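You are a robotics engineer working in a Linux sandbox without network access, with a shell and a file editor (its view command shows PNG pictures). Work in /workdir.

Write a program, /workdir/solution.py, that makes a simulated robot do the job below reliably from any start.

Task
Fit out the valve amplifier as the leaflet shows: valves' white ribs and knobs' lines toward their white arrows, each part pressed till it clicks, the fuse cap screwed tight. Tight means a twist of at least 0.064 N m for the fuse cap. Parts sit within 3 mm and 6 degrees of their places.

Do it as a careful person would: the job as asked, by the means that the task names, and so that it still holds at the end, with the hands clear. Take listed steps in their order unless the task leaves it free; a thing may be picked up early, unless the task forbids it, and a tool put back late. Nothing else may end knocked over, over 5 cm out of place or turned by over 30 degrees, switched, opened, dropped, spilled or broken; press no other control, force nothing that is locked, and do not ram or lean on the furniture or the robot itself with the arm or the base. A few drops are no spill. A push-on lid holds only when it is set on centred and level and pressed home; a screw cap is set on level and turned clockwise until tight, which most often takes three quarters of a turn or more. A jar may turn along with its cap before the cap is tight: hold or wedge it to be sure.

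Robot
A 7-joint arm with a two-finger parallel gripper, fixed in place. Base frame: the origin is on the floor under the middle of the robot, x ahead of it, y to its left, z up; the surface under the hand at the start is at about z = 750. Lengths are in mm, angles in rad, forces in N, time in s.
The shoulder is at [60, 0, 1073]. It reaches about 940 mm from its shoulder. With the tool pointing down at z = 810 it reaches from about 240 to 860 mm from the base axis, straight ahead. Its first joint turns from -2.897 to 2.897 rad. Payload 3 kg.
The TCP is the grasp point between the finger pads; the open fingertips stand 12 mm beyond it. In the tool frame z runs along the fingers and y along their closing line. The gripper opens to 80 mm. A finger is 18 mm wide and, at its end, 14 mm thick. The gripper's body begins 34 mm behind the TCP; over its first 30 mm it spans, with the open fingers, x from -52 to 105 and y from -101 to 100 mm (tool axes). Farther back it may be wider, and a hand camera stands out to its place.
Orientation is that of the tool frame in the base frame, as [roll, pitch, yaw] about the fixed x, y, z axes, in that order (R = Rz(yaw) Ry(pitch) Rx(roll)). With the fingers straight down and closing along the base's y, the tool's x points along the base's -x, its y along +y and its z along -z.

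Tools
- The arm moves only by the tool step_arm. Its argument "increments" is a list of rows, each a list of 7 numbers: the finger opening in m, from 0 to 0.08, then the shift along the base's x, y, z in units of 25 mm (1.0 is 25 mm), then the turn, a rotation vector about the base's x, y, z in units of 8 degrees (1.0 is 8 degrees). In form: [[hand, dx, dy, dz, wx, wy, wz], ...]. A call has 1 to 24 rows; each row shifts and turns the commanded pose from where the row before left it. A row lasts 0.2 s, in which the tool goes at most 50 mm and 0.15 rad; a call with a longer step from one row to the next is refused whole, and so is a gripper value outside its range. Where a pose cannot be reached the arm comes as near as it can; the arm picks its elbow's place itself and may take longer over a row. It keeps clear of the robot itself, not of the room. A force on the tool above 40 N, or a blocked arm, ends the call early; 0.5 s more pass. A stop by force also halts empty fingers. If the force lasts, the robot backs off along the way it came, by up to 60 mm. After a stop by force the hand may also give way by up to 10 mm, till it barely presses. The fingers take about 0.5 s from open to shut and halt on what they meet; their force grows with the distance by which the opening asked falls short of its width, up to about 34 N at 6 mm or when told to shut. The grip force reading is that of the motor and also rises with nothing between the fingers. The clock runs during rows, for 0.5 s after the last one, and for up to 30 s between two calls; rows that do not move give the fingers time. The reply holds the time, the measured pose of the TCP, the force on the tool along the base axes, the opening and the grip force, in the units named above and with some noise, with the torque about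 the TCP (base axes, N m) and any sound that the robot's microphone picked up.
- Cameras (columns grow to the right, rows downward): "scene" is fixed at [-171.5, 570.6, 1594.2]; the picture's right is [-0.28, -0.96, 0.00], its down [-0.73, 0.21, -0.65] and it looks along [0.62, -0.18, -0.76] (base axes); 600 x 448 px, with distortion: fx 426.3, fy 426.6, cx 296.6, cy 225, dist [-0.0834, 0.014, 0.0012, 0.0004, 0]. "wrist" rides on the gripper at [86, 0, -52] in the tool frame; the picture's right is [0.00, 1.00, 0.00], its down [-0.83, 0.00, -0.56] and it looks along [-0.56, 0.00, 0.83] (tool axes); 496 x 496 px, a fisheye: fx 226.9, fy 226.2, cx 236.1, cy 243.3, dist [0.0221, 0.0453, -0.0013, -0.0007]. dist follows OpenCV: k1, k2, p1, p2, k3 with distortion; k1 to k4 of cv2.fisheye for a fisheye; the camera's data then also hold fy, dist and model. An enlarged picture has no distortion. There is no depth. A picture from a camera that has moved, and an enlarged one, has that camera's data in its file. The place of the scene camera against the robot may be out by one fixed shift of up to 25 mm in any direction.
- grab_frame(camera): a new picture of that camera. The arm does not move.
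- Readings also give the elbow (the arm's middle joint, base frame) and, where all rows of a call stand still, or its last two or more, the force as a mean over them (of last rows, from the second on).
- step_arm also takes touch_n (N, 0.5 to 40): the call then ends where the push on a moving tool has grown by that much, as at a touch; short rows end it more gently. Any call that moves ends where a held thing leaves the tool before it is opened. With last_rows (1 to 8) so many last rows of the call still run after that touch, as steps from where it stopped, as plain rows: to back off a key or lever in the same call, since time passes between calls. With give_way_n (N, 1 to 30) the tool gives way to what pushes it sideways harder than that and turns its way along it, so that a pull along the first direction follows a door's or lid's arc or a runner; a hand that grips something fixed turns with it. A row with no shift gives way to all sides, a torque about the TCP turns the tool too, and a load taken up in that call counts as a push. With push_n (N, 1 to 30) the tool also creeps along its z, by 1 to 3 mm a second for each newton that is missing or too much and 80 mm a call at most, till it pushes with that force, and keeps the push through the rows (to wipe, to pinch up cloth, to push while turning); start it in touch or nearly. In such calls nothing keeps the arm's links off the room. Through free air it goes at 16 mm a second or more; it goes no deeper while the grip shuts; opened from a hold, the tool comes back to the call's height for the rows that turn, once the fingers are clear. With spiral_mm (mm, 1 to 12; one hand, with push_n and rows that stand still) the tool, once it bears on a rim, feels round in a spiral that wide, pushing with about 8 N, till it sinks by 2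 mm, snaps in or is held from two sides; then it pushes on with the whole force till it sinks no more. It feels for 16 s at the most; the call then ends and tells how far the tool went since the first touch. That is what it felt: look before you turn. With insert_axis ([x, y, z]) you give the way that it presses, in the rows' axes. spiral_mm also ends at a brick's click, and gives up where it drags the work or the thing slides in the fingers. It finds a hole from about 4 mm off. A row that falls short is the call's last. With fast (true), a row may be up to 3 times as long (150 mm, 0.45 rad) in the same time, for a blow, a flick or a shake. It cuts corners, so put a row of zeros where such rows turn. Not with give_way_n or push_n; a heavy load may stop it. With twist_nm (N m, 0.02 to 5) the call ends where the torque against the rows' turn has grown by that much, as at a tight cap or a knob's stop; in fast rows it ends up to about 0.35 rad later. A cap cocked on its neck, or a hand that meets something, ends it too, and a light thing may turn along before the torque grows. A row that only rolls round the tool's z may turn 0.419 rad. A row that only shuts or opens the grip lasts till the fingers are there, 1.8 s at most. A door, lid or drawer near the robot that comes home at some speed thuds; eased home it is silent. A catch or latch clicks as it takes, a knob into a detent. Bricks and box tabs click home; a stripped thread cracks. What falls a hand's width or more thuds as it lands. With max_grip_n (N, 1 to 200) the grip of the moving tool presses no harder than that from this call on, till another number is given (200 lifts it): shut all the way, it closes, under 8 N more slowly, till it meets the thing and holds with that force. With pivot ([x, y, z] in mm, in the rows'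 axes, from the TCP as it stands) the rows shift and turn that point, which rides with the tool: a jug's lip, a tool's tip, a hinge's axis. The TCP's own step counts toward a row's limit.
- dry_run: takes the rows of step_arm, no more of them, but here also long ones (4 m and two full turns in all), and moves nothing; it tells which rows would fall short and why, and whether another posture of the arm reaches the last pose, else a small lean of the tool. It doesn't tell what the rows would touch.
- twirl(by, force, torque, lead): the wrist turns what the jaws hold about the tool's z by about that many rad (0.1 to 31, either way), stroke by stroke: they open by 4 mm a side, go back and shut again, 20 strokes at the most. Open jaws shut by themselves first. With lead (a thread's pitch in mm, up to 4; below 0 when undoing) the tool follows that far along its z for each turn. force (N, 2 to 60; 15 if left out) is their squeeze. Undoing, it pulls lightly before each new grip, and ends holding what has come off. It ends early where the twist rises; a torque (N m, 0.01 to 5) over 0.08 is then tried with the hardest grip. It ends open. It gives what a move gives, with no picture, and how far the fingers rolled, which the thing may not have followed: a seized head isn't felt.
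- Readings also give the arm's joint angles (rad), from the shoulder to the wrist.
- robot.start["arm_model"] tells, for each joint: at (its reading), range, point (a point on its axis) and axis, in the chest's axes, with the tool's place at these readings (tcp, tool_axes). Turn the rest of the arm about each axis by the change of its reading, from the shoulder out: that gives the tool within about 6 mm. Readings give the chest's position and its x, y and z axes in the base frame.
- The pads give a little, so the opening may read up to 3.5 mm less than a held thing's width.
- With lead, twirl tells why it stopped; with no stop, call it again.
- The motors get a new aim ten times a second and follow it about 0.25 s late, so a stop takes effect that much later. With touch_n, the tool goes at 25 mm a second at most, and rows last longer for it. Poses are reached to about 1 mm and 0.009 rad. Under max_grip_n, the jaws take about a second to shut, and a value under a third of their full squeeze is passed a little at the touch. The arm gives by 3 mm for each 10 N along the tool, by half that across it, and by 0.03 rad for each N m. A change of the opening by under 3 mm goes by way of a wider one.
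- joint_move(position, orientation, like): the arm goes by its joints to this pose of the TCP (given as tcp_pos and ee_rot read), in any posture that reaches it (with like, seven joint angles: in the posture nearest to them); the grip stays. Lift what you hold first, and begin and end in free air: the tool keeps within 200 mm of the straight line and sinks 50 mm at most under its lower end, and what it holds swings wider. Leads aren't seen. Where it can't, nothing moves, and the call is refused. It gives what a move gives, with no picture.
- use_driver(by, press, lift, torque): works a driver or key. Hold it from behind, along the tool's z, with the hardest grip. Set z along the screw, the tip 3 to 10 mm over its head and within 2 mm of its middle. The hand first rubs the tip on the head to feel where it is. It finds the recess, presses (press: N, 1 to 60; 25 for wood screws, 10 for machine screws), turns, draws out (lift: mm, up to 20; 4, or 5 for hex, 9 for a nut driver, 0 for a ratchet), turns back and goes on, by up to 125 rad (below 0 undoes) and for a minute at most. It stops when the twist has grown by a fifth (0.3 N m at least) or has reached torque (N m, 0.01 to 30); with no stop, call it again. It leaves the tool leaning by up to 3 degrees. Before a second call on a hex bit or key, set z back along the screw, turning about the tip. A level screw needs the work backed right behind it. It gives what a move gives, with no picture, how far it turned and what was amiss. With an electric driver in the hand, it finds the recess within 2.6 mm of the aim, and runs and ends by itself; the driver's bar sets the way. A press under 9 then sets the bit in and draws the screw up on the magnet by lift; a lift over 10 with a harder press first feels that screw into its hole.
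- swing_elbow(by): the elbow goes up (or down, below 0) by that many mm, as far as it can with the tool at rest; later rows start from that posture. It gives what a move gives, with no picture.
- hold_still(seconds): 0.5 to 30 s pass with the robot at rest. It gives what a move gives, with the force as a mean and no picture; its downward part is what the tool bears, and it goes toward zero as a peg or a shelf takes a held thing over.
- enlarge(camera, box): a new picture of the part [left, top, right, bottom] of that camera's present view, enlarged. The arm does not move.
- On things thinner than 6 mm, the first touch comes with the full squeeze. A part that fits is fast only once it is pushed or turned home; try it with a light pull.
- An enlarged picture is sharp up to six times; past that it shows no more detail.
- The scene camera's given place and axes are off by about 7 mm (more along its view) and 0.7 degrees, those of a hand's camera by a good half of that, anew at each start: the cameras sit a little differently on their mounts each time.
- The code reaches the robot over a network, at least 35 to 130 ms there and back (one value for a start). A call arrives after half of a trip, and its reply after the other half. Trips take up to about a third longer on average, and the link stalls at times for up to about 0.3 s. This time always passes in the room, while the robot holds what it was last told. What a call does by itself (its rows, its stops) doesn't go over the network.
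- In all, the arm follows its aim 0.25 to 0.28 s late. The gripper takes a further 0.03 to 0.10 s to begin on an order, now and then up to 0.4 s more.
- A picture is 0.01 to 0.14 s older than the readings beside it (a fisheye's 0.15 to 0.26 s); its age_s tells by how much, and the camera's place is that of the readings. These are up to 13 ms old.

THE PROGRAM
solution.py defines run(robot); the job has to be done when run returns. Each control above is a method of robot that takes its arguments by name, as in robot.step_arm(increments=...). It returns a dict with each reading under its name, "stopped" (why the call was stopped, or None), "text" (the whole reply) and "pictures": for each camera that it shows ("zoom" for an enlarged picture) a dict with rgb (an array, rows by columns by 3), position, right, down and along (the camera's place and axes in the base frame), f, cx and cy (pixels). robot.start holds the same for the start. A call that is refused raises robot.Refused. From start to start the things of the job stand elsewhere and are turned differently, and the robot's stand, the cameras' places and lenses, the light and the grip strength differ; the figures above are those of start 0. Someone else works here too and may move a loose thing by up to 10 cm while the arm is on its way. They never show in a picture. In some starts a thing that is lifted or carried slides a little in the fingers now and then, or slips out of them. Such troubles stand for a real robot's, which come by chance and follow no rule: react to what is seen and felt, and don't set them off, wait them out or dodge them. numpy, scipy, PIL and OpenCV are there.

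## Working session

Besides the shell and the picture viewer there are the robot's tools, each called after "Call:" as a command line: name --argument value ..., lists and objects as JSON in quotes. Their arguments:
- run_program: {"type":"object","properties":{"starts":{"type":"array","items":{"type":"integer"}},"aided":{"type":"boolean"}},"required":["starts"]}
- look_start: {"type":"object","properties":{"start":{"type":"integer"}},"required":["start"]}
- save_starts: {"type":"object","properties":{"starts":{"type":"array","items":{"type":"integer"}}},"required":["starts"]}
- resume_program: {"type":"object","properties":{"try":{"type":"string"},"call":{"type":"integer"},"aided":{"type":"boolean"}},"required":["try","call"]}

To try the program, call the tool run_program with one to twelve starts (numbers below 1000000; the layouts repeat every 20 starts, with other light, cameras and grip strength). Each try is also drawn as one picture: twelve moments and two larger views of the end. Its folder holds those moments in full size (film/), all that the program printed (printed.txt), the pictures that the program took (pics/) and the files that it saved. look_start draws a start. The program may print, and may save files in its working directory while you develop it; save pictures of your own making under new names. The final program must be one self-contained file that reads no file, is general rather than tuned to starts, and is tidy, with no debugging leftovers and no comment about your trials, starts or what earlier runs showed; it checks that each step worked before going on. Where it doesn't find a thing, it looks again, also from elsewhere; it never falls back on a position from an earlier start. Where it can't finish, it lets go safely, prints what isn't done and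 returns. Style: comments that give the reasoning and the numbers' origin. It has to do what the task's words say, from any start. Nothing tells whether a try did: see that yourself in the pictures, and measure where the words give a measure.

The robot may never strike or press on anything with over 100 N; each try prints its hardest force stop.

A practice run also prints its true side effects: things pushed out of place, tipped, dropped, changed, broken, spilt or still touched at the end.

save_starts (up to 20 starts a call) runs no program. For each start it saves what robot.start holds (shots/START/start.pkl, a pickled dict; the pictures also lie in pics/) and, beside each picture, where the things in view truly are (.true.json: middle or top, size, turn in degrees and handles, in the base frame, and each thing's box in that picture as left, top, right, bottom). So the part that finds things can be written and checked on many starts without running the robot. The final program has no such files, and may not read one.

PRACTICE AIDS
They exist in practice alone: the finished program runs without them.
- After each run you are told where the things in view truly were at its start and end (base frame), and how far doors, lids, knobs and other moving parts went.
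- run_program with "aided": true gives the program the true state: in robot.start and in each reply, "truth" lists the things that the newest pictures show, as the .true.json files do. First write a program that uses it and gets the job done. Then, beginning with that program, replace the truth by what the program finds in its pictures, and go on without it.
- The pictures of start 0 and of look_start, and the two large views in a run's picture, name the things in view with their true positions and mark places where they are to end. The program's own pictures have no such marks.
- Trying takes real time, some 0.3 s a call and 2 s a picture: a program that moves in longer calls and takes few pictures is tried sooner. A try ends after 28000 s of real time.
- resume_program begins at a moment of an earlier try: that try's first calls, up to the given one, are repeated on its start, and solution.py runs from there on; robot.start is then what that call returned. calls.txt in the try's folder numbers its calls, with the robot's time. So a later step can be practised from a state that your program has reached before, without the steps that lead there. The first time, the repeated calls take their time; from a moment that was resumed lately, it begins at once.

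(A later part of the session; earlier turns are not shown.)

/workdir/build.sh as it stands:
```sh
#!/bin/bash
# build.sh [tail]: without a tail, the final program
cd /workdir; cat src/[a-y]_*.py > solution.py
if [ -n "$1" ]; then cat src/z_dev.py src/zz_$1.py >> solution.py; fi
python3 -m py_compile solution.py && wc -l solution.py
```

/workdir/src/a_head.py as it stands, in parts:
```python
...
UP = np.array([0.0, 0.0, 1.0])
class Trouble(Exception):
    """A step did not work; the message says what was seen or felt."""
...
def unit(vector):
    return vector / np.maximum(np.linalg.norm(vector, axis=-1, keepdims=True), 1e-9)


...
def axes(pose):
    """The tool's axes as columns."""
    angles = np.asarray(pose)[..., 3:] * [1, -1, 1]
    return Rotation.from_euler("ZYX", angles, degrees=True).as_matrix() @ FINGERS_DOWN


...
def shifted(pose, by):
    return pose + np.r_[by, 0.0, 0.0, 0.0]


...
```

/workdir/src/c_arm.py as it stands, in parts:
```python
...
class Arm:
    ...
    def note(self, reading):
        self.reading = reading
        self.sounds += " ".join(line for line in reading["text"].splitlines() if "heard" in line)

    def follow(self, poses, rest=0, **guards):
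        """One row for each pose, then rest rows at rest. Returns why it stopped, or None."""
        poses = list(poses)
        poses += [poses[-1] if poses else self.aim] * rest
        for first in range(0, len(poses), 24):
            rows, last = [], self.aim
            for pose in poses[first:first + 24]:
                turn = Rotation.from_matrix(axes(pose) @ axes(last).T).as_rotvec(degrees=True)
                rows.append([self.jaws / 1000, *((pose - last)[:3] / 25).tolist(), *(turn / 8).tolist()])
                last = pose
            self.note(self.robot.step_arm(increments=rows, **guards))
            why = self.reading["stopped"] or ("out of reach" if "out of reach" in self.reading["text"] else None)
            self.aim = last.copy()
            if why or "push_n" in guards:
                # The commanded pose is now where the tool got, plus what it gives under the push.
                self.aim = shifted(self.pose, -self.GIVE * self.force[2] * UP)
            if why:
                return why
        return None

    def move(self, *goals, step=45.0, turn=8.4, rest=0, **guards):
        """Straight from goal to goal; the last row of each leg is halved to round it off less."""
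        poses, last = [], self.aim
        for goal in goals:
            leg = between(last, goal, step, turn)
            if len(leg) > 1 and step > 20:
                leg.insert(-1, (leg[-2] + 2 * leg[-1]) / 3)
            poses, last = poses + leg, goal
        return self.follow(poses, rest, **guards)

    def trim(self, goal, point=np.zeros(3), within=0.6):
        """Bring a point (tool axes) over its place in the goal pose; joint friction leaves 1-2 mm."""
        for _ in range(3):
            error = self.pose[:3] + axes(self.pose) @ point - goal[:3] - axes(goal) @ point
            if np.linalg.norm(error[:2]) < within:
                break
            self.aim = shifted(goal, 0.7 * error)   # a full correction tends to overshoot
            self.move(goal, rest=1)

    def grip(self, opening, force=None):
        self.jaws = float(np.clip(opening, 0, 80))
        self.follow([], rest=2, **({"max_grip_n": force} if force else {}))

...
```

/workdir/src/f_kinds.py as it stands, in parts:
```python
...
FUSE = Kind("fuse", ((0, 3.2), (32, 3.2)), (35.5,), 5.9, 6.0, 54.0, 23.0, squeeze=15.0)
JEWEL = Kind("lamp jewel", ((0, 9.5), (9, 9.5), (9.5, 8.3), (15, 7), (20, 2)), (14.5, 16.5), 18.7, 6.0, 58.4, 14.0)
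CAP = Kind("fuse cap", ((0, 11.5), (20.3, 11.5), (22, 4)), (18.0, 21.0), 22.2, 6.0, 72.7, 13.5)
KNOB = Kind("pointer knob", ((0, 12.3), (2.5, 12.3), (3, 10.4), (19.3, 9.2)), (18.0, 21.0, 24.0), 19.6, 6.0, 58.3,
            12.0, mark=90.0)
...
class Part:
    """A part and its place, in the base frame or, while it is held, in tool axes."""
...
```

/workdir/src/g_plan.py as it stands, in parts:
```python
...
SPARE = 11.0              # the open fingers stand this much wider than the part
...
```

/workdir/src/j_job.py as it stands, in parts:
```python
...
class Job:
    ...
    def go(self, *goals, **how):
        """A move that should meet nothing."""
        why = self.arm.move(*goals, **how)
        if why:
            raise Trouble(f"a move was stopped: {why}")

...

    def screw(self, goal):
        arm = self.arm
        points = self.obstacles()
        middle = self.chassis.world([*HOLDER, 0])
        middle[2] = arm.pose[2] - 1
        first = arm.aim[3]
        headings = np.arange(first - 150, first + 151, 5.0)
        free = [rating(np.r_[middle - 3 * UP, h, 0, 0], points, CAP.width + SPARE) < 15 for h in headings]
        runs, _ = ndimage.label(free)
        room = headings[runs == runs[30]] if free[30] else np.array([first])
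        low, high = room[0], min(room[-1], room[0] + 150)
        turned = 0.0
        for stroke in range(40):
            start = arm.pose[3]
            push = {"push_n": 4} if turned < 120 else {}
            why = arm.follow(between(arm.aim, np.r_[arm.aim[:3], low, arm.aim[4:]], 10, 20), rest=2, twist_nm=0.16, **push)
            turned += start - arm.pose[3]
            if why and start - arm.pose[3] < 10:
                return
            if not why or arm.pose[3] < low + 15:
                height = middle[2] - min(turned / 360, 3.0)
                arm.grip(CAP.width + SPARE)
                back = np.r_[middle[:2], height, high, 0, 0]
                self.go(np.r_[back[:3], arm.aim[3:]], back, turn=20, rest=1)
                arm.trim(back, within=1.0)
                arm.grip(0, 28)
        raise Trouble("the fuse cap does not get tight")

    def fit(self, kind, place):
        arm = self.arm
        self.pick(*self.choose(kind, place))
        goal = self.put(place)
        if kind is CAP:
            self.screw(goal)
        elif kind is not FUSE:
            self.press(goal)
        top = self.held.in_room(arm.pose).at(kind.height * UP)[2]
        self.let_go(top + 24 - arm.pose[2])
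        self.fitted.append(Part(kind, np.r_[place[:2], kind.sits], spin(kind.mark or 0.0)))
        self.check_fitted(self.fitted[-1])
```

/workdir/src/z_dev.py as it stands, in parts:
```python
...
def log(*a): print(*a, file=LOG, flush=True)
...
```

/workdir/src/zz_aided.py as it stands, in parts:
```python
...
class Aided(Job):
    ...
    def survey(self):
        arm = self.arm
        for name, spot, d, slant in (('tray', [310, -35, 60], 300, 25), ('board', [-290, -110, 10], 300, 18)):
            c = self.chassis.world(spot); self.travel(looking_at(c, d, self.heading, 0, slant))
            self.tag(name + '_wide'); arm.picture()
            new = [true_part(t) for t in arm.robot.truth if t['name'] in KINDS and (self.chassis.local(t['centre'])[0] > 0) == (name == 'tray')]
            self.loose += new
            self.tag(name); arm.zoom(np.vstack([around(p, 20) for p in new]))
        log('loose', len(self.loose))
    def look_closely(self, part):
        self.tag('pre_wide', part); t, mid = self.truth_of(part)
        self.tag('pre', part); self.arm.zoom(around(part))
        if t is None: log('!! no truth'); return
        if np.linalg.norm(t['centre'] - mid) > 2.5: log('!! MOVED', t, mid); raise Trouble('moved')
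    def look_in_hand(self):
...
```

```bash
cd /workdir && python3 - <<'EOF'
p='/workdir/src/c_arm.py'; s=open(p).read()
a=s.index("    def follow("); b=s.index("    def move(")
s=s[:a]+'''    def follow(self, poses, rest=0, **guards):
        """One row for each pose, then rest rows at rest. Returns why it stopped, or None."""
        poses = list(poses)
        poses += [poses[-1] if poses else self.aim] * rest
        for first in range(0, len(poses), 24):
            start, rows = self.aim, []
            for pose in poses[first:first + 24]:
                turn = Rotation.from_matrix(axes(pose) @ axes(self.aim).T).as_rotvec(degrees=True)
                rows.append([self.jaws / 1000, *((pose - self.aim)[:3] / 25).tolist(), *(turn / 8).tolist()])
                self.aim = pose.copy()
            self.note(self.robot.step_arm(increments=rows, **guards))
            why = self.reading["stopped"] or ("out of reach" if "out of reach" in self.reading["text"] else None)
            if why and "row's line" in why and np.allclose(start[3:], self.aim[3:]):
                # After a touch the commanded pose lies on the line, as far along as the tool got.
                along = unit((self.aim - start)[:3])
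                self.aim = shifted(self.aim, along * ((self.pose - self.aim)[:3] @ along))
            elif why:
                self.aim = self.pose
            elif "push_n" in guards:
                self.aim = shifted(self.pose, -self.GIVE * self.force[2] * UP)
            if why:
                return why
        return None

'''+s[b:]
open(p,'w').write(s)
p='/workdir/src/j_job.py'; s=open(p).read()
a=s.index("        for _ in range(3):\n            why = arm.move(shifted(goal, -1.5"); b=s.index("    def screw(")
s=s[:a]+'''        # A touch stop draws the tool back a little, so this guarded part ends before the click.
        gap = arm.pose[2] - goal[2]
        for _ in range(6):
            why = arm.move(shifted(goal, 5 * UP), step=4, rest=1, touch_n=5)
            before, gap = gap, arm.pose[2] - goal[2]
            if gap < 7.5:
                return goal
            if before - gap < 1:
                arm.follow([], rest=2, push_n=9, spiral_mm=4, insert_axis=[0, 0, -1])
                goal[:2] = arm.pose[:2]
        raise Trouble(f"the {kind.name} stops {gap:.0f} mm above its seat")

    def push(self, goal, force):
        """Push the held part down to goal and on with about that force."""
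        arm = self.arm
        self.go(np.r_[arm.aim[:2], goal[2] - arm.GIVE * force, arm.aim[3:]], step=4, rest=3)
        missing = force - arm.force[2]
        if missing > 0.35 * force:
            self.go(shifted(arm.aim, -arm.GIVE * missing * UP), step=4, rest=3)

    def press(self, goal):
        arm = self.arm
        for force in (15, 26):
            self.push(goal, force)
            if "snap" in arm.sounds:
                return
        raise Trouble("no click")

    def let_go(self, rise):
        arm, kind = self.arm, self.held.kind
        if arm.force[2] > 5:
            # Ease off first, or the hand would spring down; 3 N stay, so as never to pull.
            self.go(shifted(arm.aim, arm.GIVE * (arm.force[2] - 3) * UP), step=5, rest=2)
        arm.grip(kind.width + SPARE)
        self.held = None
        self.go(shifted(arm.aim, rise * UP), step=20, rest=2)

'''+s[b:]
s=s.replace("""        if kind is CAP:
            self.screw(goal)
        elif kind is not FUSE:
            self.press(goal)
""","""        if kind in (FUSE, CAP):
            self.push(goal, 4)
        else:
            self.press(goal)
        if kind is CAP:
            self.screw(goal)
""")
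open(p,'w').write(s)
p='/workdir/src/zz_aided.py'; s=open(p).read()
s=s.replace("""            self.loose += new
""","""            by = {p.kind: p for p in new}
            if name == 'board' and CAP not in by and JEWEL in by and FUSE in by and not any(p.kind is CAP for p in self.fitted): new.append(Part(CAP, (by[JEWEL].foot + by[FUSE].foot) / 2))
            self.loose += new
""")
s=s.replace("""        if t is None: log('!! no truth'); return
        if np.linalg.norm(t['centre'] - mid) > 2.5""","""        if t is None: log('!! no truth'); return
        if np.linalg.norm(t['centre'] - mid) > 3.5""")
open(p,'w').write(s)
p='/workdir/src/f_kinds.py'; s=open(p).read()
s=s.replace("19.6, 6.0, 58.3,","19.6, 6.0, 57.7,")
open(p,'w').write(s)
EOF
./build.sh aided
```

```text
1049 solution.py
```

Call:
run_program --starts '[40,52,55,56]' --aided true

```text
start 40: the program ran to its end; ended at 505 s after 420 calls; force stops 0; side effects: none; picture: runs/021_start40/film.png
truly, at the start (base frame, mm): amplifier chassis middle [601.0, 415.0, 805.0], turned -45.0 degrees; fuse middle [313.0, 465.0, 772.0], turned -43.0 degrees; rectifier valve middle [793.0, 176.0, 807.0], turned -6.0 degrees; output valve middle [738.0, 209.0, 801.0], turned -51.0 degrees; output valve middle [847.0, 142.0, 801.0], turned 4.0 degrees; preamp valve middle [759.0, 121.0, 790.0], turned -61.0 degrees; preamp valve middle [726.0, 67.0, 790.0], turned -16.0 degrees; valve shield middle [705.0, 155.0, 809.0], turned -31.0 degrees; capacitor middle [671.0, 101.0, 798.0], turned -31.0 degrees; valve shield middle [814.0, 88.0, 809.0], turned -31.0 degrees; capacitor middle [781.0, 34.0, 798.0], turned -31.0 degrees; pointer knob middle [256.0, 588.0, 766.0], turned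 -13.0 degrees; pointer knob middle [288.0, 558.0, 766.0], turned -68.0 degrees; pointer knob middle [320.0, 527.0, 766.0], turned -33.0 degrees; pointer knob middle [352.0, 497.0, 766.0], turned -88.0 degrees; lamp jewel middle [230.0, 544.0, 766.0], turned -43.0 degrees
truly, at the end (base frame, mm): amplifier chassis middle [600.0, 415.0, 805.0], turned -45.0 degrees; rectifier valve middle [507.0, 503.0, 857.0], turned -45.0 degrees; output valve middle [552.0, 457.0, 851.0], turned -46.0 degrees; output valve middle [597.0, 412.0, 851.0], turned -45.0 degrees; valve shield middle [643.0, 367.0, 843.0], turned -32.0 degrees; capacitor middle [614.0, 477.0, 833.0], turned -71.0 degrees; valve shield middle [688.0, 322.0, 843.0], turned 8.0 degrees; capacitor middle [663.0, 430.0, 833.0], turned -32.0 degrees; pointer knob middle [571.0, 358.0, 817.0], turned -45.0 degrees; pointer knob middle [533.0, 396.0, 817.0], turned -45.0 degrees; pointer knob middle [610.0, 320.0, 817.0], turned -41.0 degrees; pointer knob middle [648.0, 282.0, 817.0], turned -46.0 degrees; lamp jewel middle [495.0, 434.0, 818.0], turned -15.0 degrees; fuse cap middle [461.0, 468.0, 830.0], turned -31.0 degrees; headphone lead middle [635.0, 659.0, 760.0]; headphones middle [855.0, 601.0, 783.0], turned -45.0 degrees

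start 52: the program ran to its end; ended at 496 s after 411 calls; force stops 0; side effects: none; picture: runs/021_start52/film.png
truly, at the start (base frame, mm): amplifier chassis middle [551.0, 363.0, 805.0], turned -40.0 degrees; fuse middle [334.0, 440.0, 772.0], turned -45.0 degrees; rectifier valve middle [780.0, 178.0, 807.0], turned -15.0 degrees; output valve middle [730.0, 219.0, 801.0], turned -60.0 degrees; output valve middle [829.0, 136.0, 801.0], turned -5.0 degrees; preamp valve middle [738.0, 128.0, 790.0], turned -70.0 degrees; preamp valve middle [698.0, 79.0, 790.0], turned -25.0 degrees; valve shield middle [690.0, 170.0, 809.0], turned -40.0 degrees; capacitor middle [649.0, 120.0, 798.0], turned -40.0 degrees; valve shield middle [788.0, 88.0, 809.0], turned -40.0 degrees; capacitor middle [747.0, 39.0, 798.0], turned -40.0 degrees; pointer knob middle [280.0, 564.0, 766.0], turned -15.0 degrees; pointer knob middle [311.0, 533.0, 766.0], turned -70.0 degrees; pointer knob middle [342.0, 502.0, 766.0], turned -35.0 degrees; pointer knob middle [374.0, 471.0, 766.0], turned -90.0 degrees; lamp jewel middle [252.0, 521.0, 766.0], turned -45.0 degrees
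truly, at the end (base frame, mm): amplifier chassis middle [550.0, 363.0, 805.0], turned -40.0 degrees; rectifier valve middle [450.0, 442.0, 857.0], turned -41.0 degrees; output valve middle [547.0, 360.0, 851.0], turned -40.0 degrees; output valve middle [499.0, 401.0, 851.0], turned -39.0 degrees; preamp valve middle [596.0, 318.0, 841.0], turned -40.0 degrees; valve shield middle [597.0, 319.0, 843.0], turned -40.0 degrees; capacitor middle [560.0, 426.0, 833.0], turned -80.0 degrees; valve shield middle [646.0, 278.0, 843.0], turned -10.0 degrees; capacitor middle [611.0, 382.0, 833.0], turned -40.0 degrees; pointer knob middle [485.0, 338.0, 817.0], turned -41.0 degrees; pointer knob middle [526.0, 304.0, 817.0], turned -41.0 degrees; pointer knob middle [568.0, 269.0, 817.0], turned -40.0 degrees; pointer knob middle [609.0, 234.0, 817.0], turned -41.0 degrees; lamp jewel middle [444.0, 373.0, 818.0], turned -43.0 degrees; fuse cap middle [407.0, 404.0, 830.0], turned -35.0 degrees; knob board middle [308.0, 500.0, 759.0], turned -45.0 degrees

start 55: the program crashed; ended at 77 s after 55 calls; force stops 0; side effects: amp fuse cap is still touched; picture: runs/021_start55/film.png
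truly, at the start (base frame, mm): amplifier chassis middle [567.0, 359.0, 805.0], turned -39.0 degrees; fuse middle [324.0, 422.0, 772.0], turned -48.0 degrees; rectifier valve middle [844.0, 154.0, 807.0], turned -34.0 degrees; output valve middle [811.0, 208.0, 801.0], turned -79.0 degrees; output valve middle [877.0, 98.0, 801.0], turned -24.0 degrees; preamp valve middle [789.0, 121.0, 790.0], turned -89.0 degrees; preamp valve middle [734.0, 87.0, 790.0], turned -44.0 degrees; valve shield middle [756.0, 175.0, 809.0], turned -59.0 degrees; capacitor middle [702.0, 142.0, 798.0], turned -59.0 degrees; valve shield middle [822.0, 66.0, 809.0], turned -59.0 degrees; capacitor middle [768.0, 33.0, 798.0], turned -59.0 degrees; pointer knob middle [278.0, 549.0, 766.0], turned -18.0 degrees; pointer knob middle [307.0, 516.0, 766.0], turned -73.0 degrees; pointer knob middle [336.0, 483.0, 766.0], turned -38.0 degrees; pointer knob middle [365.0, 450.0, 766.0], turned -93.0 degrees; lamp jewel middle [248.0, 508.0, 766.0], turned -48.0 degrees
truly, at the end (base frame, mm): amplifier chassis middle [567.0, 359.0, 805.0], turned -39.0 degrees; rectifier valve middle [844.0, 154.0, 807.0], turned -34.0 degrees; output valve middle [811.0, 208.0, 801.0], turned -79.0 degrees; output valve middle [877.0, 98.0, 801.0], turned -24.0 degrees; preamp valve middle [789.0, 121.0, 790.0], turned -89.0 degrees; preamp valve middle [734.0, 87.0, 790.0], turned -44.0 degrees; valve shield middle [756.0, 175.0, 809.0], turned -59.0 degrees; capacitor middle [702.0, 142.0, 798.0], turned -59.0 degrees; valve shield middle [822.0, 66.0, 809.0], turned -59.0 degrees; capacitor middle [768.0, 33.0, 798.0], turned -59.0 degrees; pointer knob middle [278.0, 549.0, 766.0], turned -18.0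 degrees; pointer knob middle [307.0, 516.0, 766.0], turned -73.0 degrees; pointer knob middle [336.0, 484.0, 766.0], turned -38.0 degrees; pointer knob middle [366.0, 451.0, 766.0], turned -93.0 degrees; lamp jewel middle [276.0, 495.0, 766.0], turned -48.0 degrees; fuse cap middle [286.0, 465.0, 767.0], turned -48.0 degrees
lamp jewel moved
Traceback (most recent call last):
  File "solution.py", line 1040, in run
    try: job.fit(kind, place)
         ~~~~~~~^^^^^^^^^^^^^
  File "solution.py", line 935, in fit
    self.pick(*self.choose(kind, place))
    ~~~~~~~~~^^^^^^^^^^^^^^^^^^^^^^^^^^^
  File "solution.py", line 836, in pick
    self.look_closely(part)
    ~~~~~~~~~~~~~~~~~^^^^^^
  File "solution.py", line 1007, in look_closely
    if np.linalg.norm(t['centre'] - mid) > 3.5: log('!! MOVED', t, mid); raise Trouble('moved')
                                                                         ^^^^^^^^^^^^^^^^^^^^^^
<run_path>.Trouble: moved

During handling of the above exception, another exception occurred:

Traceback (most recent call last):
  File "solution.py", line 1047, in run
    log('!! now', [(p.kind.name, p.foot) for p in job.loose if min(np.linalg.norm(p.foot - o) for o in old) > 2]); job.fit(kind, place)
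                                                                                                                   ~~~~~~~^^^^^^^^^^^^^
  File "solution.py", line 935, in fit
    self.pick(*self.choose(kind, place))
    ~~~~~~~~~^^^^^^^^^^^^^^^^^^^^^^^^^^^
  File "solution.py", line 839, in pick
    self.go(shifted(grasp, (kind.height + 20 - height) * UP), grasp, step=10, rest=1, touch_n=5)
    ~~~~~~~^^^^^^^^^^^^^^^^^^^^^^^^^^^^^^^^^^^^^^^^^^^^^^^^^^^^^^^^^^^^^^^^^^^^^^^^^^^^^^^^^^^^^
  File "solution.py", line 765, in go
    raise Trouble(f"a move was stopped: {why}")
<run_path>.Trouble: a move was stopped: stopped in row 3: the force on the tool changed by as much as was asked; the commanded pose now lies on the row's line, as far along as the tool got

start 56: the program ran to its end; ended at 496 s after 418 calls; force stops 0; side effects: none; picture: runs/021_start56/film.png
truly, at the start (base frame, mm): amplifier chassis middle [568.0, 382.0, 805.0], turned -41.0 degrees; fuse middle [335.0, 446.0, 772.0], turned -40.0 degrees; rectifier valve middle [777.0, 183.0, 807.0], turned -12.0 degrees; output valve middle [725.0, 221.0, 801.0], turned -57.0 degrees; output valve middle [828.0, 144.0, 801.0], turned -2.0 degrees; preamp valve middle [738.0, 131.0, 790.0], turned -67.0 degrees; preamp valve middle [700.0, 79.0, 790.0], turned -22.0 degrees; valve shield middle [687.0, 169.0, 809.0], turned -37.0 degrees; capacitor middle [649.0, 118.0, 798.0], turned -37.0 degrees; valve shield middle [790.0, 93.0, 809.0], turned -37.0 degrees; capacitor middle [752.0, 42.0, 798.0], turned -37.0 degrees; pointer knob middle [271.0, 565.0, 766.0], turned -10.0 degrees; pointer knob middle [304.0, 537.0, 766.0], turned -65.0 degrees; pointer knob middle [338.0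, 508.0, 766.0], turned -30.0 degrees; pointer knob middle [372.0, 480.0, 766.0], turned -85.0 degrees; lamp jewel middle [247.0, 520.0, 766.0], turned -40.0 degrees
truly, at the end (base frame, mm): amplifier chassis middle [568.0, 382.0, 805.0], turned -41.0 degrees; rectifier valve middle [469.0, 463.0, 857.0], turned -41.0 degrees; output valve middle [565.0, 378.0, 851.0], turned -41.0 degrees; output valve middle [517.0, 421.0, 851.0], turned -40.0 degrees; preamp valve middle [661.0, 294.0, 841.0], turned -41.0 degrees; preamp valve middle [613.0, 336.0, 841.0], turned -40.0 degrees; valve shield middle [614.0, 337.0, 843.0], turned -37.0 degrees; capacitor middle [578.0, 445.0, 833.0], turned -67.0 degrees; valve shield middle [662.0, 295.0, 843.0], turned -7.0 degrees; capacitor middle [629.0, 400.0, 833.0], turned -36.0 degrees; pointer knob middle [543.0, 323.0, 817.0], turned -41.0 degrees; pointer knob middle [502.0, 358.0, 817.0], turned -42.0 degrees; pointer knob middle [584.0, 287.0, 817.0], turned -40.0 degrees; pointer knob middle [624.0, 252.0, 817.0], turned -40.0 degrees; lamp jewel middle [462.0, 394.0, 818.0], turned -20.0 degrees; fuse cap middle [425.0, 426.0, 830.0], turned -27.0 degrees
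```

```bash
cd /workdir; for d in runs/021*; do echo $d; grep "!!\|^real\|^cal" $d/x.txt | cut -c1-250; done
```

```text
runs/021_start40
cal Frame(origin=array([600.45, 416.07, 749.98]), yaw=np.float64(-44.800076100492376)) [-2.43 -3.6   0.38] [0.12 0.06 0.27] Frame(origin=array([266.21, 633.68, 749.98]), yaw=np.float64(-44.875))
!! no truth
!! no truth
!! no truth
real 764.2131311893463
runs/021_start52
cal Frame(origin=array([551.45, 362.92, 749.24]), yaw=np.float64(-40.60910900522412)) [ 2.93  0.09 -0.79] [ 0.13  0.63 -0.39] Frame(origin=array([269.13, 635.96, 749.24]), yaw=np.float64(-45.4375))
!! no truth
!! no truth
!! no truth
real 779.9296607971191
runs/021_start55
cal Frame(origin=array([566.65, 359.5 , 750.79]), yaw=np.float64(-39.506453613313475)) [ 2.33 -1.58  2.3 ] [ 0.15  0.31 -0.06] Frame(origin=array([268.79, 635.86, 750.79]), yaw=np.float64(-45.4375))
!! MOVED {'name': 'lamp jewel', 'centre': [276.0, 495.0, 766.0], 'size': [19.0, 19.0, 20.0], 'yaw': -48.0, 'tilt': 0, 'foot_top_z': [756.0, 776.0]} [248. 508. 766.]
!! TROUBLE moved
!! now [('lamp jewel', array([276., 495., 756.])), ('fuse cap', array([349., 446., 780.]))]
real 131.30411767959595
runs/021_start56
cal Frame(origin=array([568.88, 382.07, 749.86]), yaw=np.float64(-41.26870064341475)) [2.91 2.28 1.08] [0.3  0.   0.24] Frame(origin=array([268.3 , 634.15, 749.86]), yaw=np.float64(-45.0))
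!! no truth
!! no truth
!! no truth
real 762.0318994522095
```

```bash
cd /workdir && ls -la . src runs | head -100 && wc -l src/*.py && cat build.sh && cat src/a_head.py src/b_view.py
```

```text
.:
total 152
drwxr-xr-x  8 agent agent  4096 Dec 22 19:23 .
drwxr-xr-x 22 root  root   4096 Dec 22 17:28 ..
drwxr-xr-x  2 agent agent  4096 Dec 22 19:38 __pycache__
-rw-r--r--  1 agent agent  3740 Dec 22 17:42 ba1.py
-rw-r--r--  1 agent agent  2194 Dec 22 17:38 base.py
-rwxr-xr-x  1 agent agent   236 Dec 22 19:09 build.sh
-rw-r--r--  1 agent agent   482 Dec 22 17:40 dev.py
-rw-r--r--  1 agent agent  1143 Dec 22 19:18 lib.py
-rw-r--r--  1 agent agent   629 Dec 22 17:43 meas1.py
-rw-r--r--  1 agent agent  1876 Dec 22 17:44 meas2.py
-rw-r--r--  1 agent agent   657 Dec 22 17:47 meas3.py
-rw-r--r--  1 agent agent  2500 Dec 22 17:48 meas4.py
-rw-r--r--  1 agent agent   797 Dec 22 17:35 mont.py
drwxr-xr-x  2 agent agent  4096 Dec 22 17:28 pics
drwxr-xr-x 25 agent agent  4096 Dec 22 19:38 runs
-rwxr-xr-x  1 agent agent   195 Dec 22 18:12 sh.sh
drwxr-xr-x 22 agent agent  4096 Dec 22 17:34 shots
-rw-r--r--  1 agent agent 49968 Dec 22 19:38 solution.py
drwxr-xr-x  2 agent agent  4096 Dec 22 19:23 src
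drwxr-xr-x  3 agent agent  4096 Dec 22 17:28 start0
-rw-r--r--  1 agent agent   422 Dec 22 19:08 t1.py
-rw-r--r--  1 agent agent   633 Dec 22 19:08 t2.py
-rw-r--r--  1 agent agent  1114 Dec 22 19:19 t3.py
-rw-r--r--  1 agent agent   763 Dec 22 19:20 t4.py
-rw-r--r--  1 agent agent  1107 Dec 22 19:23 t5.py
-rw-r--r--  1 agent agent  3031 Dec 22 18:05 xbase.py

runs:
total 100
drwxr-xr-x 25 agent agent 4096 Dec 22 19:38 .
drwxr-xr-x  8 agent agent 4096 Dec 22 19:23 ..
drwxr-xr-x  4 agent agent 4096 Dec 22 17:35 002_start1
drwxr-xr-x  4 agent agent 4096 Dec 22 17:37 003_start1
drwxr-xr-x  4 agent agent 4096 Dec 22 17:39 004_start1
drwxr-xr-x  4 agent agent 4096 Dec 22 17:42 005_start1
drwxr-xr-x  4 agent agent 4096 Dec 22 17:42 005_start4
drwxr-xr-x  4 agent agent 4096 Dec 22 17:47 006_start1
drwxr-xr-x  4 agent agent 4096 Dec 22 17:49 007_start6
drwxr-xr-x  4 agent agent 4096 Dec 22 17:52 008_start1
drwxr-xr-x  4 agent agent 4096 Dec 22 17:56 009_start1
drwxr-xr-x  4 agent agent 4096 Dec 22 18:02 010_start1
drwxr-xr-x  4 agent agent 4096 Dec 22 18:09 011_start1
drwxr-xr-x  4 agent agent 4096 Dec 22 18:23 012_start1
drwxr-xr-x  4 agent agent 4096 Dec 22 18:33 013_start1
drwxr-xr-x  4 agent agent 4096 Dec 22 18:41 014_start1
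drwxr-xr-x  4 agent agent 4096 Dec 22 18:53 015_start1
drwxr-xr-x  4 agent agent 4096 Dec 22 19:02 016_start1
drwxr-xr-x  4 agent agent 4096 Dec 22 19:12 018_start27
drwxr-xr-x  4 agent agent 4096 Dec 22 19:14 019_start27
drwxr-xr-x  4 agent agent 4096 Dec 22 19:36 020_start27
drwxr-xr-x  4 agent agent 4096 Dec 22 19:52 021_start40
drwxr-xr-x  4 agent agent 4096 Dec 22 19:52 021_start52
drwxr-xr-x  4 agent agent 4096 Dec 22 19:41 021_start55
drwxr-xr-x  4 agent agent 4096 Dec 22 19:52 021_start56

src:
total 80
drwxr-xr-x 2 agent agent 4096 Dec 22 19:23 .
drwxr-xr-x 8 agent agent 4096 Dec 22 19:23 ..
-rw-r--r-- 1 agent agent 3803 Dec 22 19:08 a_head.py
-rw-r--r-- 1 agent agent 4801 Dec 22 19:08 b_view.py
-rw-r--r-- 1 agent agent 5210 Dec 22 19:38 c_arm.py
-rw-r--r-- 1 agent agent 6819 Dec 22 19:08 d_chassis.py
-rw-r--r-- 1 agent agent 3196 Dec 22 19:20 e_leaflet.py
-rw-r--r-- 1 agent agent 3316 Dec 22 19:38 f_kinds.py
-rw-r--r-- 1 agent agent 6491 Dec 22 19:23 g_plan.py
-rw-r--r-- 1 agent agent 9560 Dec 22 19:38 j_job.py
-rw-r--r-- 1 agent agent 1953 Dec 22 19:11 z_dev.py
-rw-r--r-- 1 agent agent 4819 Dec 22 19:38 zz_aided.py
-rw-r--r-- 1 agent agent 1814 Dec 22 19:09 zz_survey.py
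  114 src/a_head.py
  101 src/b_view.py
  114 src/c_arm.py
  139 src/d_chassis.py
   71 src/e_leaflet.py
   71 src/f_kinds.py
  128 src/g_plan.py
  208 src/j_job.py
   31 src/z_dev.py
   72 src/zz_aided.py
   27 src/zz_survey.py
 1076 total
#!/bin/bash
# build.sh [tail]: without a tail, the final program
cd /workdir; cat src/[a-y]_*.py > solution.py
if [ -n "$1" ]; then cat src/z_dev.py src/zz_$1.py >> solution.py; fi
python3 -m py_compile solution.py && wc -l solution.py
"""Fits out the valve amplifier in the leaflet's order.

Lengths are in mm, angles in degrees and forces in N unless a name says otherwise.
"""
from dataclasses import dataclass, field
from itertools import product

import cv2
import numpy as np
from scipy import ndimage
from scipy.optimize import least_squares
from scipy.spatial.transform import Rotation

UP = np.array([0.0, 0.0, 1.0])


class Trouble(Exception):
    """A step did not work; the message says what was seen or felt."""


# ---------------------------------------------------------------- geometry

def unit(vector):
    return vector / np.maximum(np.linalg.norm(vector, axis=-1, keepdims=True), 1e-9)


def wrap(angle):
    return (angle + 180.0) % 360.0 - 180.0


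def toward(angle):
    """Level unit vector(s) at that angle from the x axis."""
    a = np.radians(angle)
    return np.stack([np.cos(a), np.sin(a), np.zeros_like(a)], -1)


def bearing(vector):
    return np.degrees(np.arctan2(vector[1], vector[0]))


def spin(angle):
    """Rotation matrix about the upright."""
    return np.column_stack([toward(angle), toward(angle + 90.0), UP])


def grid(xs, ys, z=0.0):
    """Points of a level grid, rows along y and columns along x."""
    x, y = np.meshgrid(xs, ys)
    return np.stack([x, y, np.full(x.shape, float(z))], -1)


@dataclass
class Frame:
    """The place of a thing that stands on the table: origin and turn about the upright."""
    origin: np.ndarray
    yaw: float

    def world(self, local):
        return np.asarray(local, float) @ spin(self.yaw).T + self.origin

    def local(self, points):
        return (np.asarray(points, float) - self.origin) @ spin(self.yaw)


# A tool pose is [x, y, z, heading, tilt, roll]. With tilt and roll zero the fingers point
# down and the hand camera looks along the heading. Tilt leans the hand about its closing
# line, top toward the camera's side; roll leans it the other way.
FINGERS_DOWN = np.diag([-1.0, 1.0, -1.0])
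# The last joint leaves headings from about 119 degrees right of the arm's own direction to
# 200 left of it; some 15 are kept spare because the arm picks its elbow's place itself.
HEADING_RANGE = (-105.0, 185.0)


def pose_at(point, heading, tilt=0.0, roll=0.0):
    """A pose whose heading is counted on the turn that the last joint really makes."""
    middle = bearing(point) + np.mean(HEADING_RANGE)
    return np.array([*point, middle + wrap(heading - middle), tilt, roll], float)


def axes(pose):
    """The tool's axes as columns."""
    angles = np.asarray(pose)[..., 3:] * [1, -1, 1]
    return Rotation.from_euler("ZYX", angles, degrees=True).as_matrix() @ FINGERS_DOWN


def pose_from(point, tool_axes):
    heading, pitch, roll = Rotation.from_matrix(tool_axes @ FINGERS_DOWN).as_euler("ZYX", degrees=True)
    return pose_at(point, heading, -pitch, roll)


def shifted(pose, by):
    return pose + np.r_[by, 0.0, 0.0, 0.0]


def between(start, end, step, turn):
    """Poses after start up to end, at most step mm and turn degrees apart."""
    change = end - start
    count = max(np.linalg.norm(change[:3]) / step,
                (abs(change[3]) + np.hypot(change[4], change[5])) / turn)
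    shares = np.linspace(0, 1, int(np.ceil(count - 1e-9)) + 1)[1:]
    return [start + share * change for share in shares]


# From the arm model: the wrist's middle lies 207 behind the TCP and 88 toward the shoulder,
# and at most 719 from the shoulder. 705 keeps the elbow from locking straight.
SHOULDER = np.array([60.0, 0.0, 1073.0])


def in_reach(pose):
    along = axes(pose)[:, 2]
    flange = pose[:3] - 207 * along - SHOULDER
    wrist = flange - 88 * unit(flange - (flange @ along) * along)
    turned = pose[3] - bearing(pose)
    return 250 < np.linalg.norm(wrist) < 705 and HEADING_RANGE[0] <= turned <= HEADING_RANGE[1]


# ---------------------------------------------------------------- the hand's shape

def hand_boxes(opening):
    """Boxes that enclose the hand, as (low corner, high corner) in tool axes.

    The spans are the robot's data; the split into boxes was measured in scene pictures.
    """
    boxes = [((-21, -102, -115), (21, 102, -34)),    # body
             ((-52, -18, -88), (-21, 18, -42)),      # plug on its back
             ((21, -17, -100), (108, 17, -46)),      # camera and bracket
             ((-50, -50, -300), (50, 50, -108))]     # wrist
    half = opening / 2
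    for inner, outer, back, front in ((0, 15, -6, 12), (0, 21, -16, -6), (3, 27, -34, -16)):
        boxes.append(((-10, half + inner, back), (10, half + outer, front)))
        boxes.append(((-10, -half - outer, back), (10, -half - inner, front)))
    return np.array(boxes, float)


def corners(box):
    return np.array(list(product(*np.transpose(box))))


# ---------------------------------------------------------------- pictures

def measured_pose(reading):
    turn = Rotation.from_euler("xyz", reading["ee_rot"]).as_matrix()
    return pose_from(np.array(reading["tcp_pos"], float), turn)


class View:
    """A picture and the geometry to project points of the room into it."""

    def __init__(self, picture, reading=None, mount=np.zeros(6)):
        self.picture = picture
        self.rgb = np.asarray(picture["rgb"], np.float32)
        self.pose = None if reading is None else measured_pose(reading)
        self.opening = None if reading is None else reading["opening"]
        self.remount(mount)

    def remount(self, mount):
        """Apply how the camera really sits: a shift and a rotation vector in its own axes."""
        given = np.array([self.picture[k] for k in ("right", "down", "along")], float)
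        self.centre = np.asarray(self.picture["position"], float) + mount[:3] @ given
        self.axes = Rotation.from_rotvec(mount[3:]).as_matrix() @ given

    def project(self, points):
        picture = self.picture
        x, y, z = np.moveaxis((np.asarray(points, float) - self.centre) @ self.axes.T, -1, 0)
        if picture.get("model") == "fisheye":
            radius = np.maximum(np.hypot(x, y), 1e-9)
            theta = np.arctan2(radius, z)
            bent = theta * np.polyval([*picture["dist"][::-1], 1.0], np.minimum(theta, 1.4) ** 2)
            x, y = x * bent / radius, y * bent / radius
        else:
            x, y = x / np.maximum(z, 1e-3), y / np.maximum(z, 1e-3)
            if picture.get("dist") is not None:
                k1, k2, p1, p2, k3 = picture["dist"]
                r2 = np.minimum(x * x + y * y, 1.5)
                gain = np.polyval([k3, k2, k1, 1.0], r2)
                x, y = (x * gain + 2 * p1 * x * y + p2 * (r2 + 2 * x * x),
                        y * gain + 2 * p2 * x * y + p1 * (r2 + 2 * y * y))
        return np.stack([picture["cx"] + picture["f"] * x,
                         picture["cy"] + (picture.get("fy") or picture["f"]) * y], -1)

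    def sample(self, points, image=None):
        """What the picture (or a map of its size) holds at these points."""
        image = self.rgb if image is None else image
        pixels = np.clip(self.project(points), -5, 2000).astype(np.float32)
        flat = pixels.reshape(-1, 2)
        # remap takes at most 32767 columns, so the points go in as rows of 1024.
        rows = np.pad(flat, ((0, -len(flat) % 1024), (0, 0))).reshape(-1, 1024, 2)
        values = cv2.remap(image, rows, None, cv2.INTER_LINEAR, borderMode=cv2.BORDER_REPLICATE)
        return values.reshape(-1, *image.shape[2:])[:len(flat)].reshape(pixels.shape[:-1] + image.shape[2:])

    def shows(self, points):
        """Which points lie in the picture and not behind the hand."""
        points = np.asarray(points, float)
        pixels = self.project(points)
        height, width = self.rgb.shape[:2]
        seen = ((pixels > 2) & (pixels < [width - 3, height - 3])).all(-1)
        if self.picture.get("model") == "fisheye":   # its picture ends in a circle
            seen &= np.linalg.norm(pixels - [self.picture["cx"], self.picture["cy"]], axis=-1) < 0.53 * width
        if self.pose is not None:
            tool = axes(self.pose)
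            eye = (self.centre - self.pose[:3]) @ tool
            rays = (points - self.centre) @ tool + 1e-9
            for low, high in np.delete(hand_boxes(self.opening), [1, 2, 3], 0):
                near, far = (low - eye) / rays, (high - eye) / rays
                enter, leave = np.minimum(near, far).max(-1), np.maximum(near, far).min(-1)
                seen &= (enter > leave) | (enter > 1) | (leave < 0)
        return seen


def blueness(rgb):
    return np.log((rgb[..., 2] + 8) / (rgb[..., 0] + 8))


def lightness(rgb):
    return np.log(rgb.mean(-1) + 8)
```

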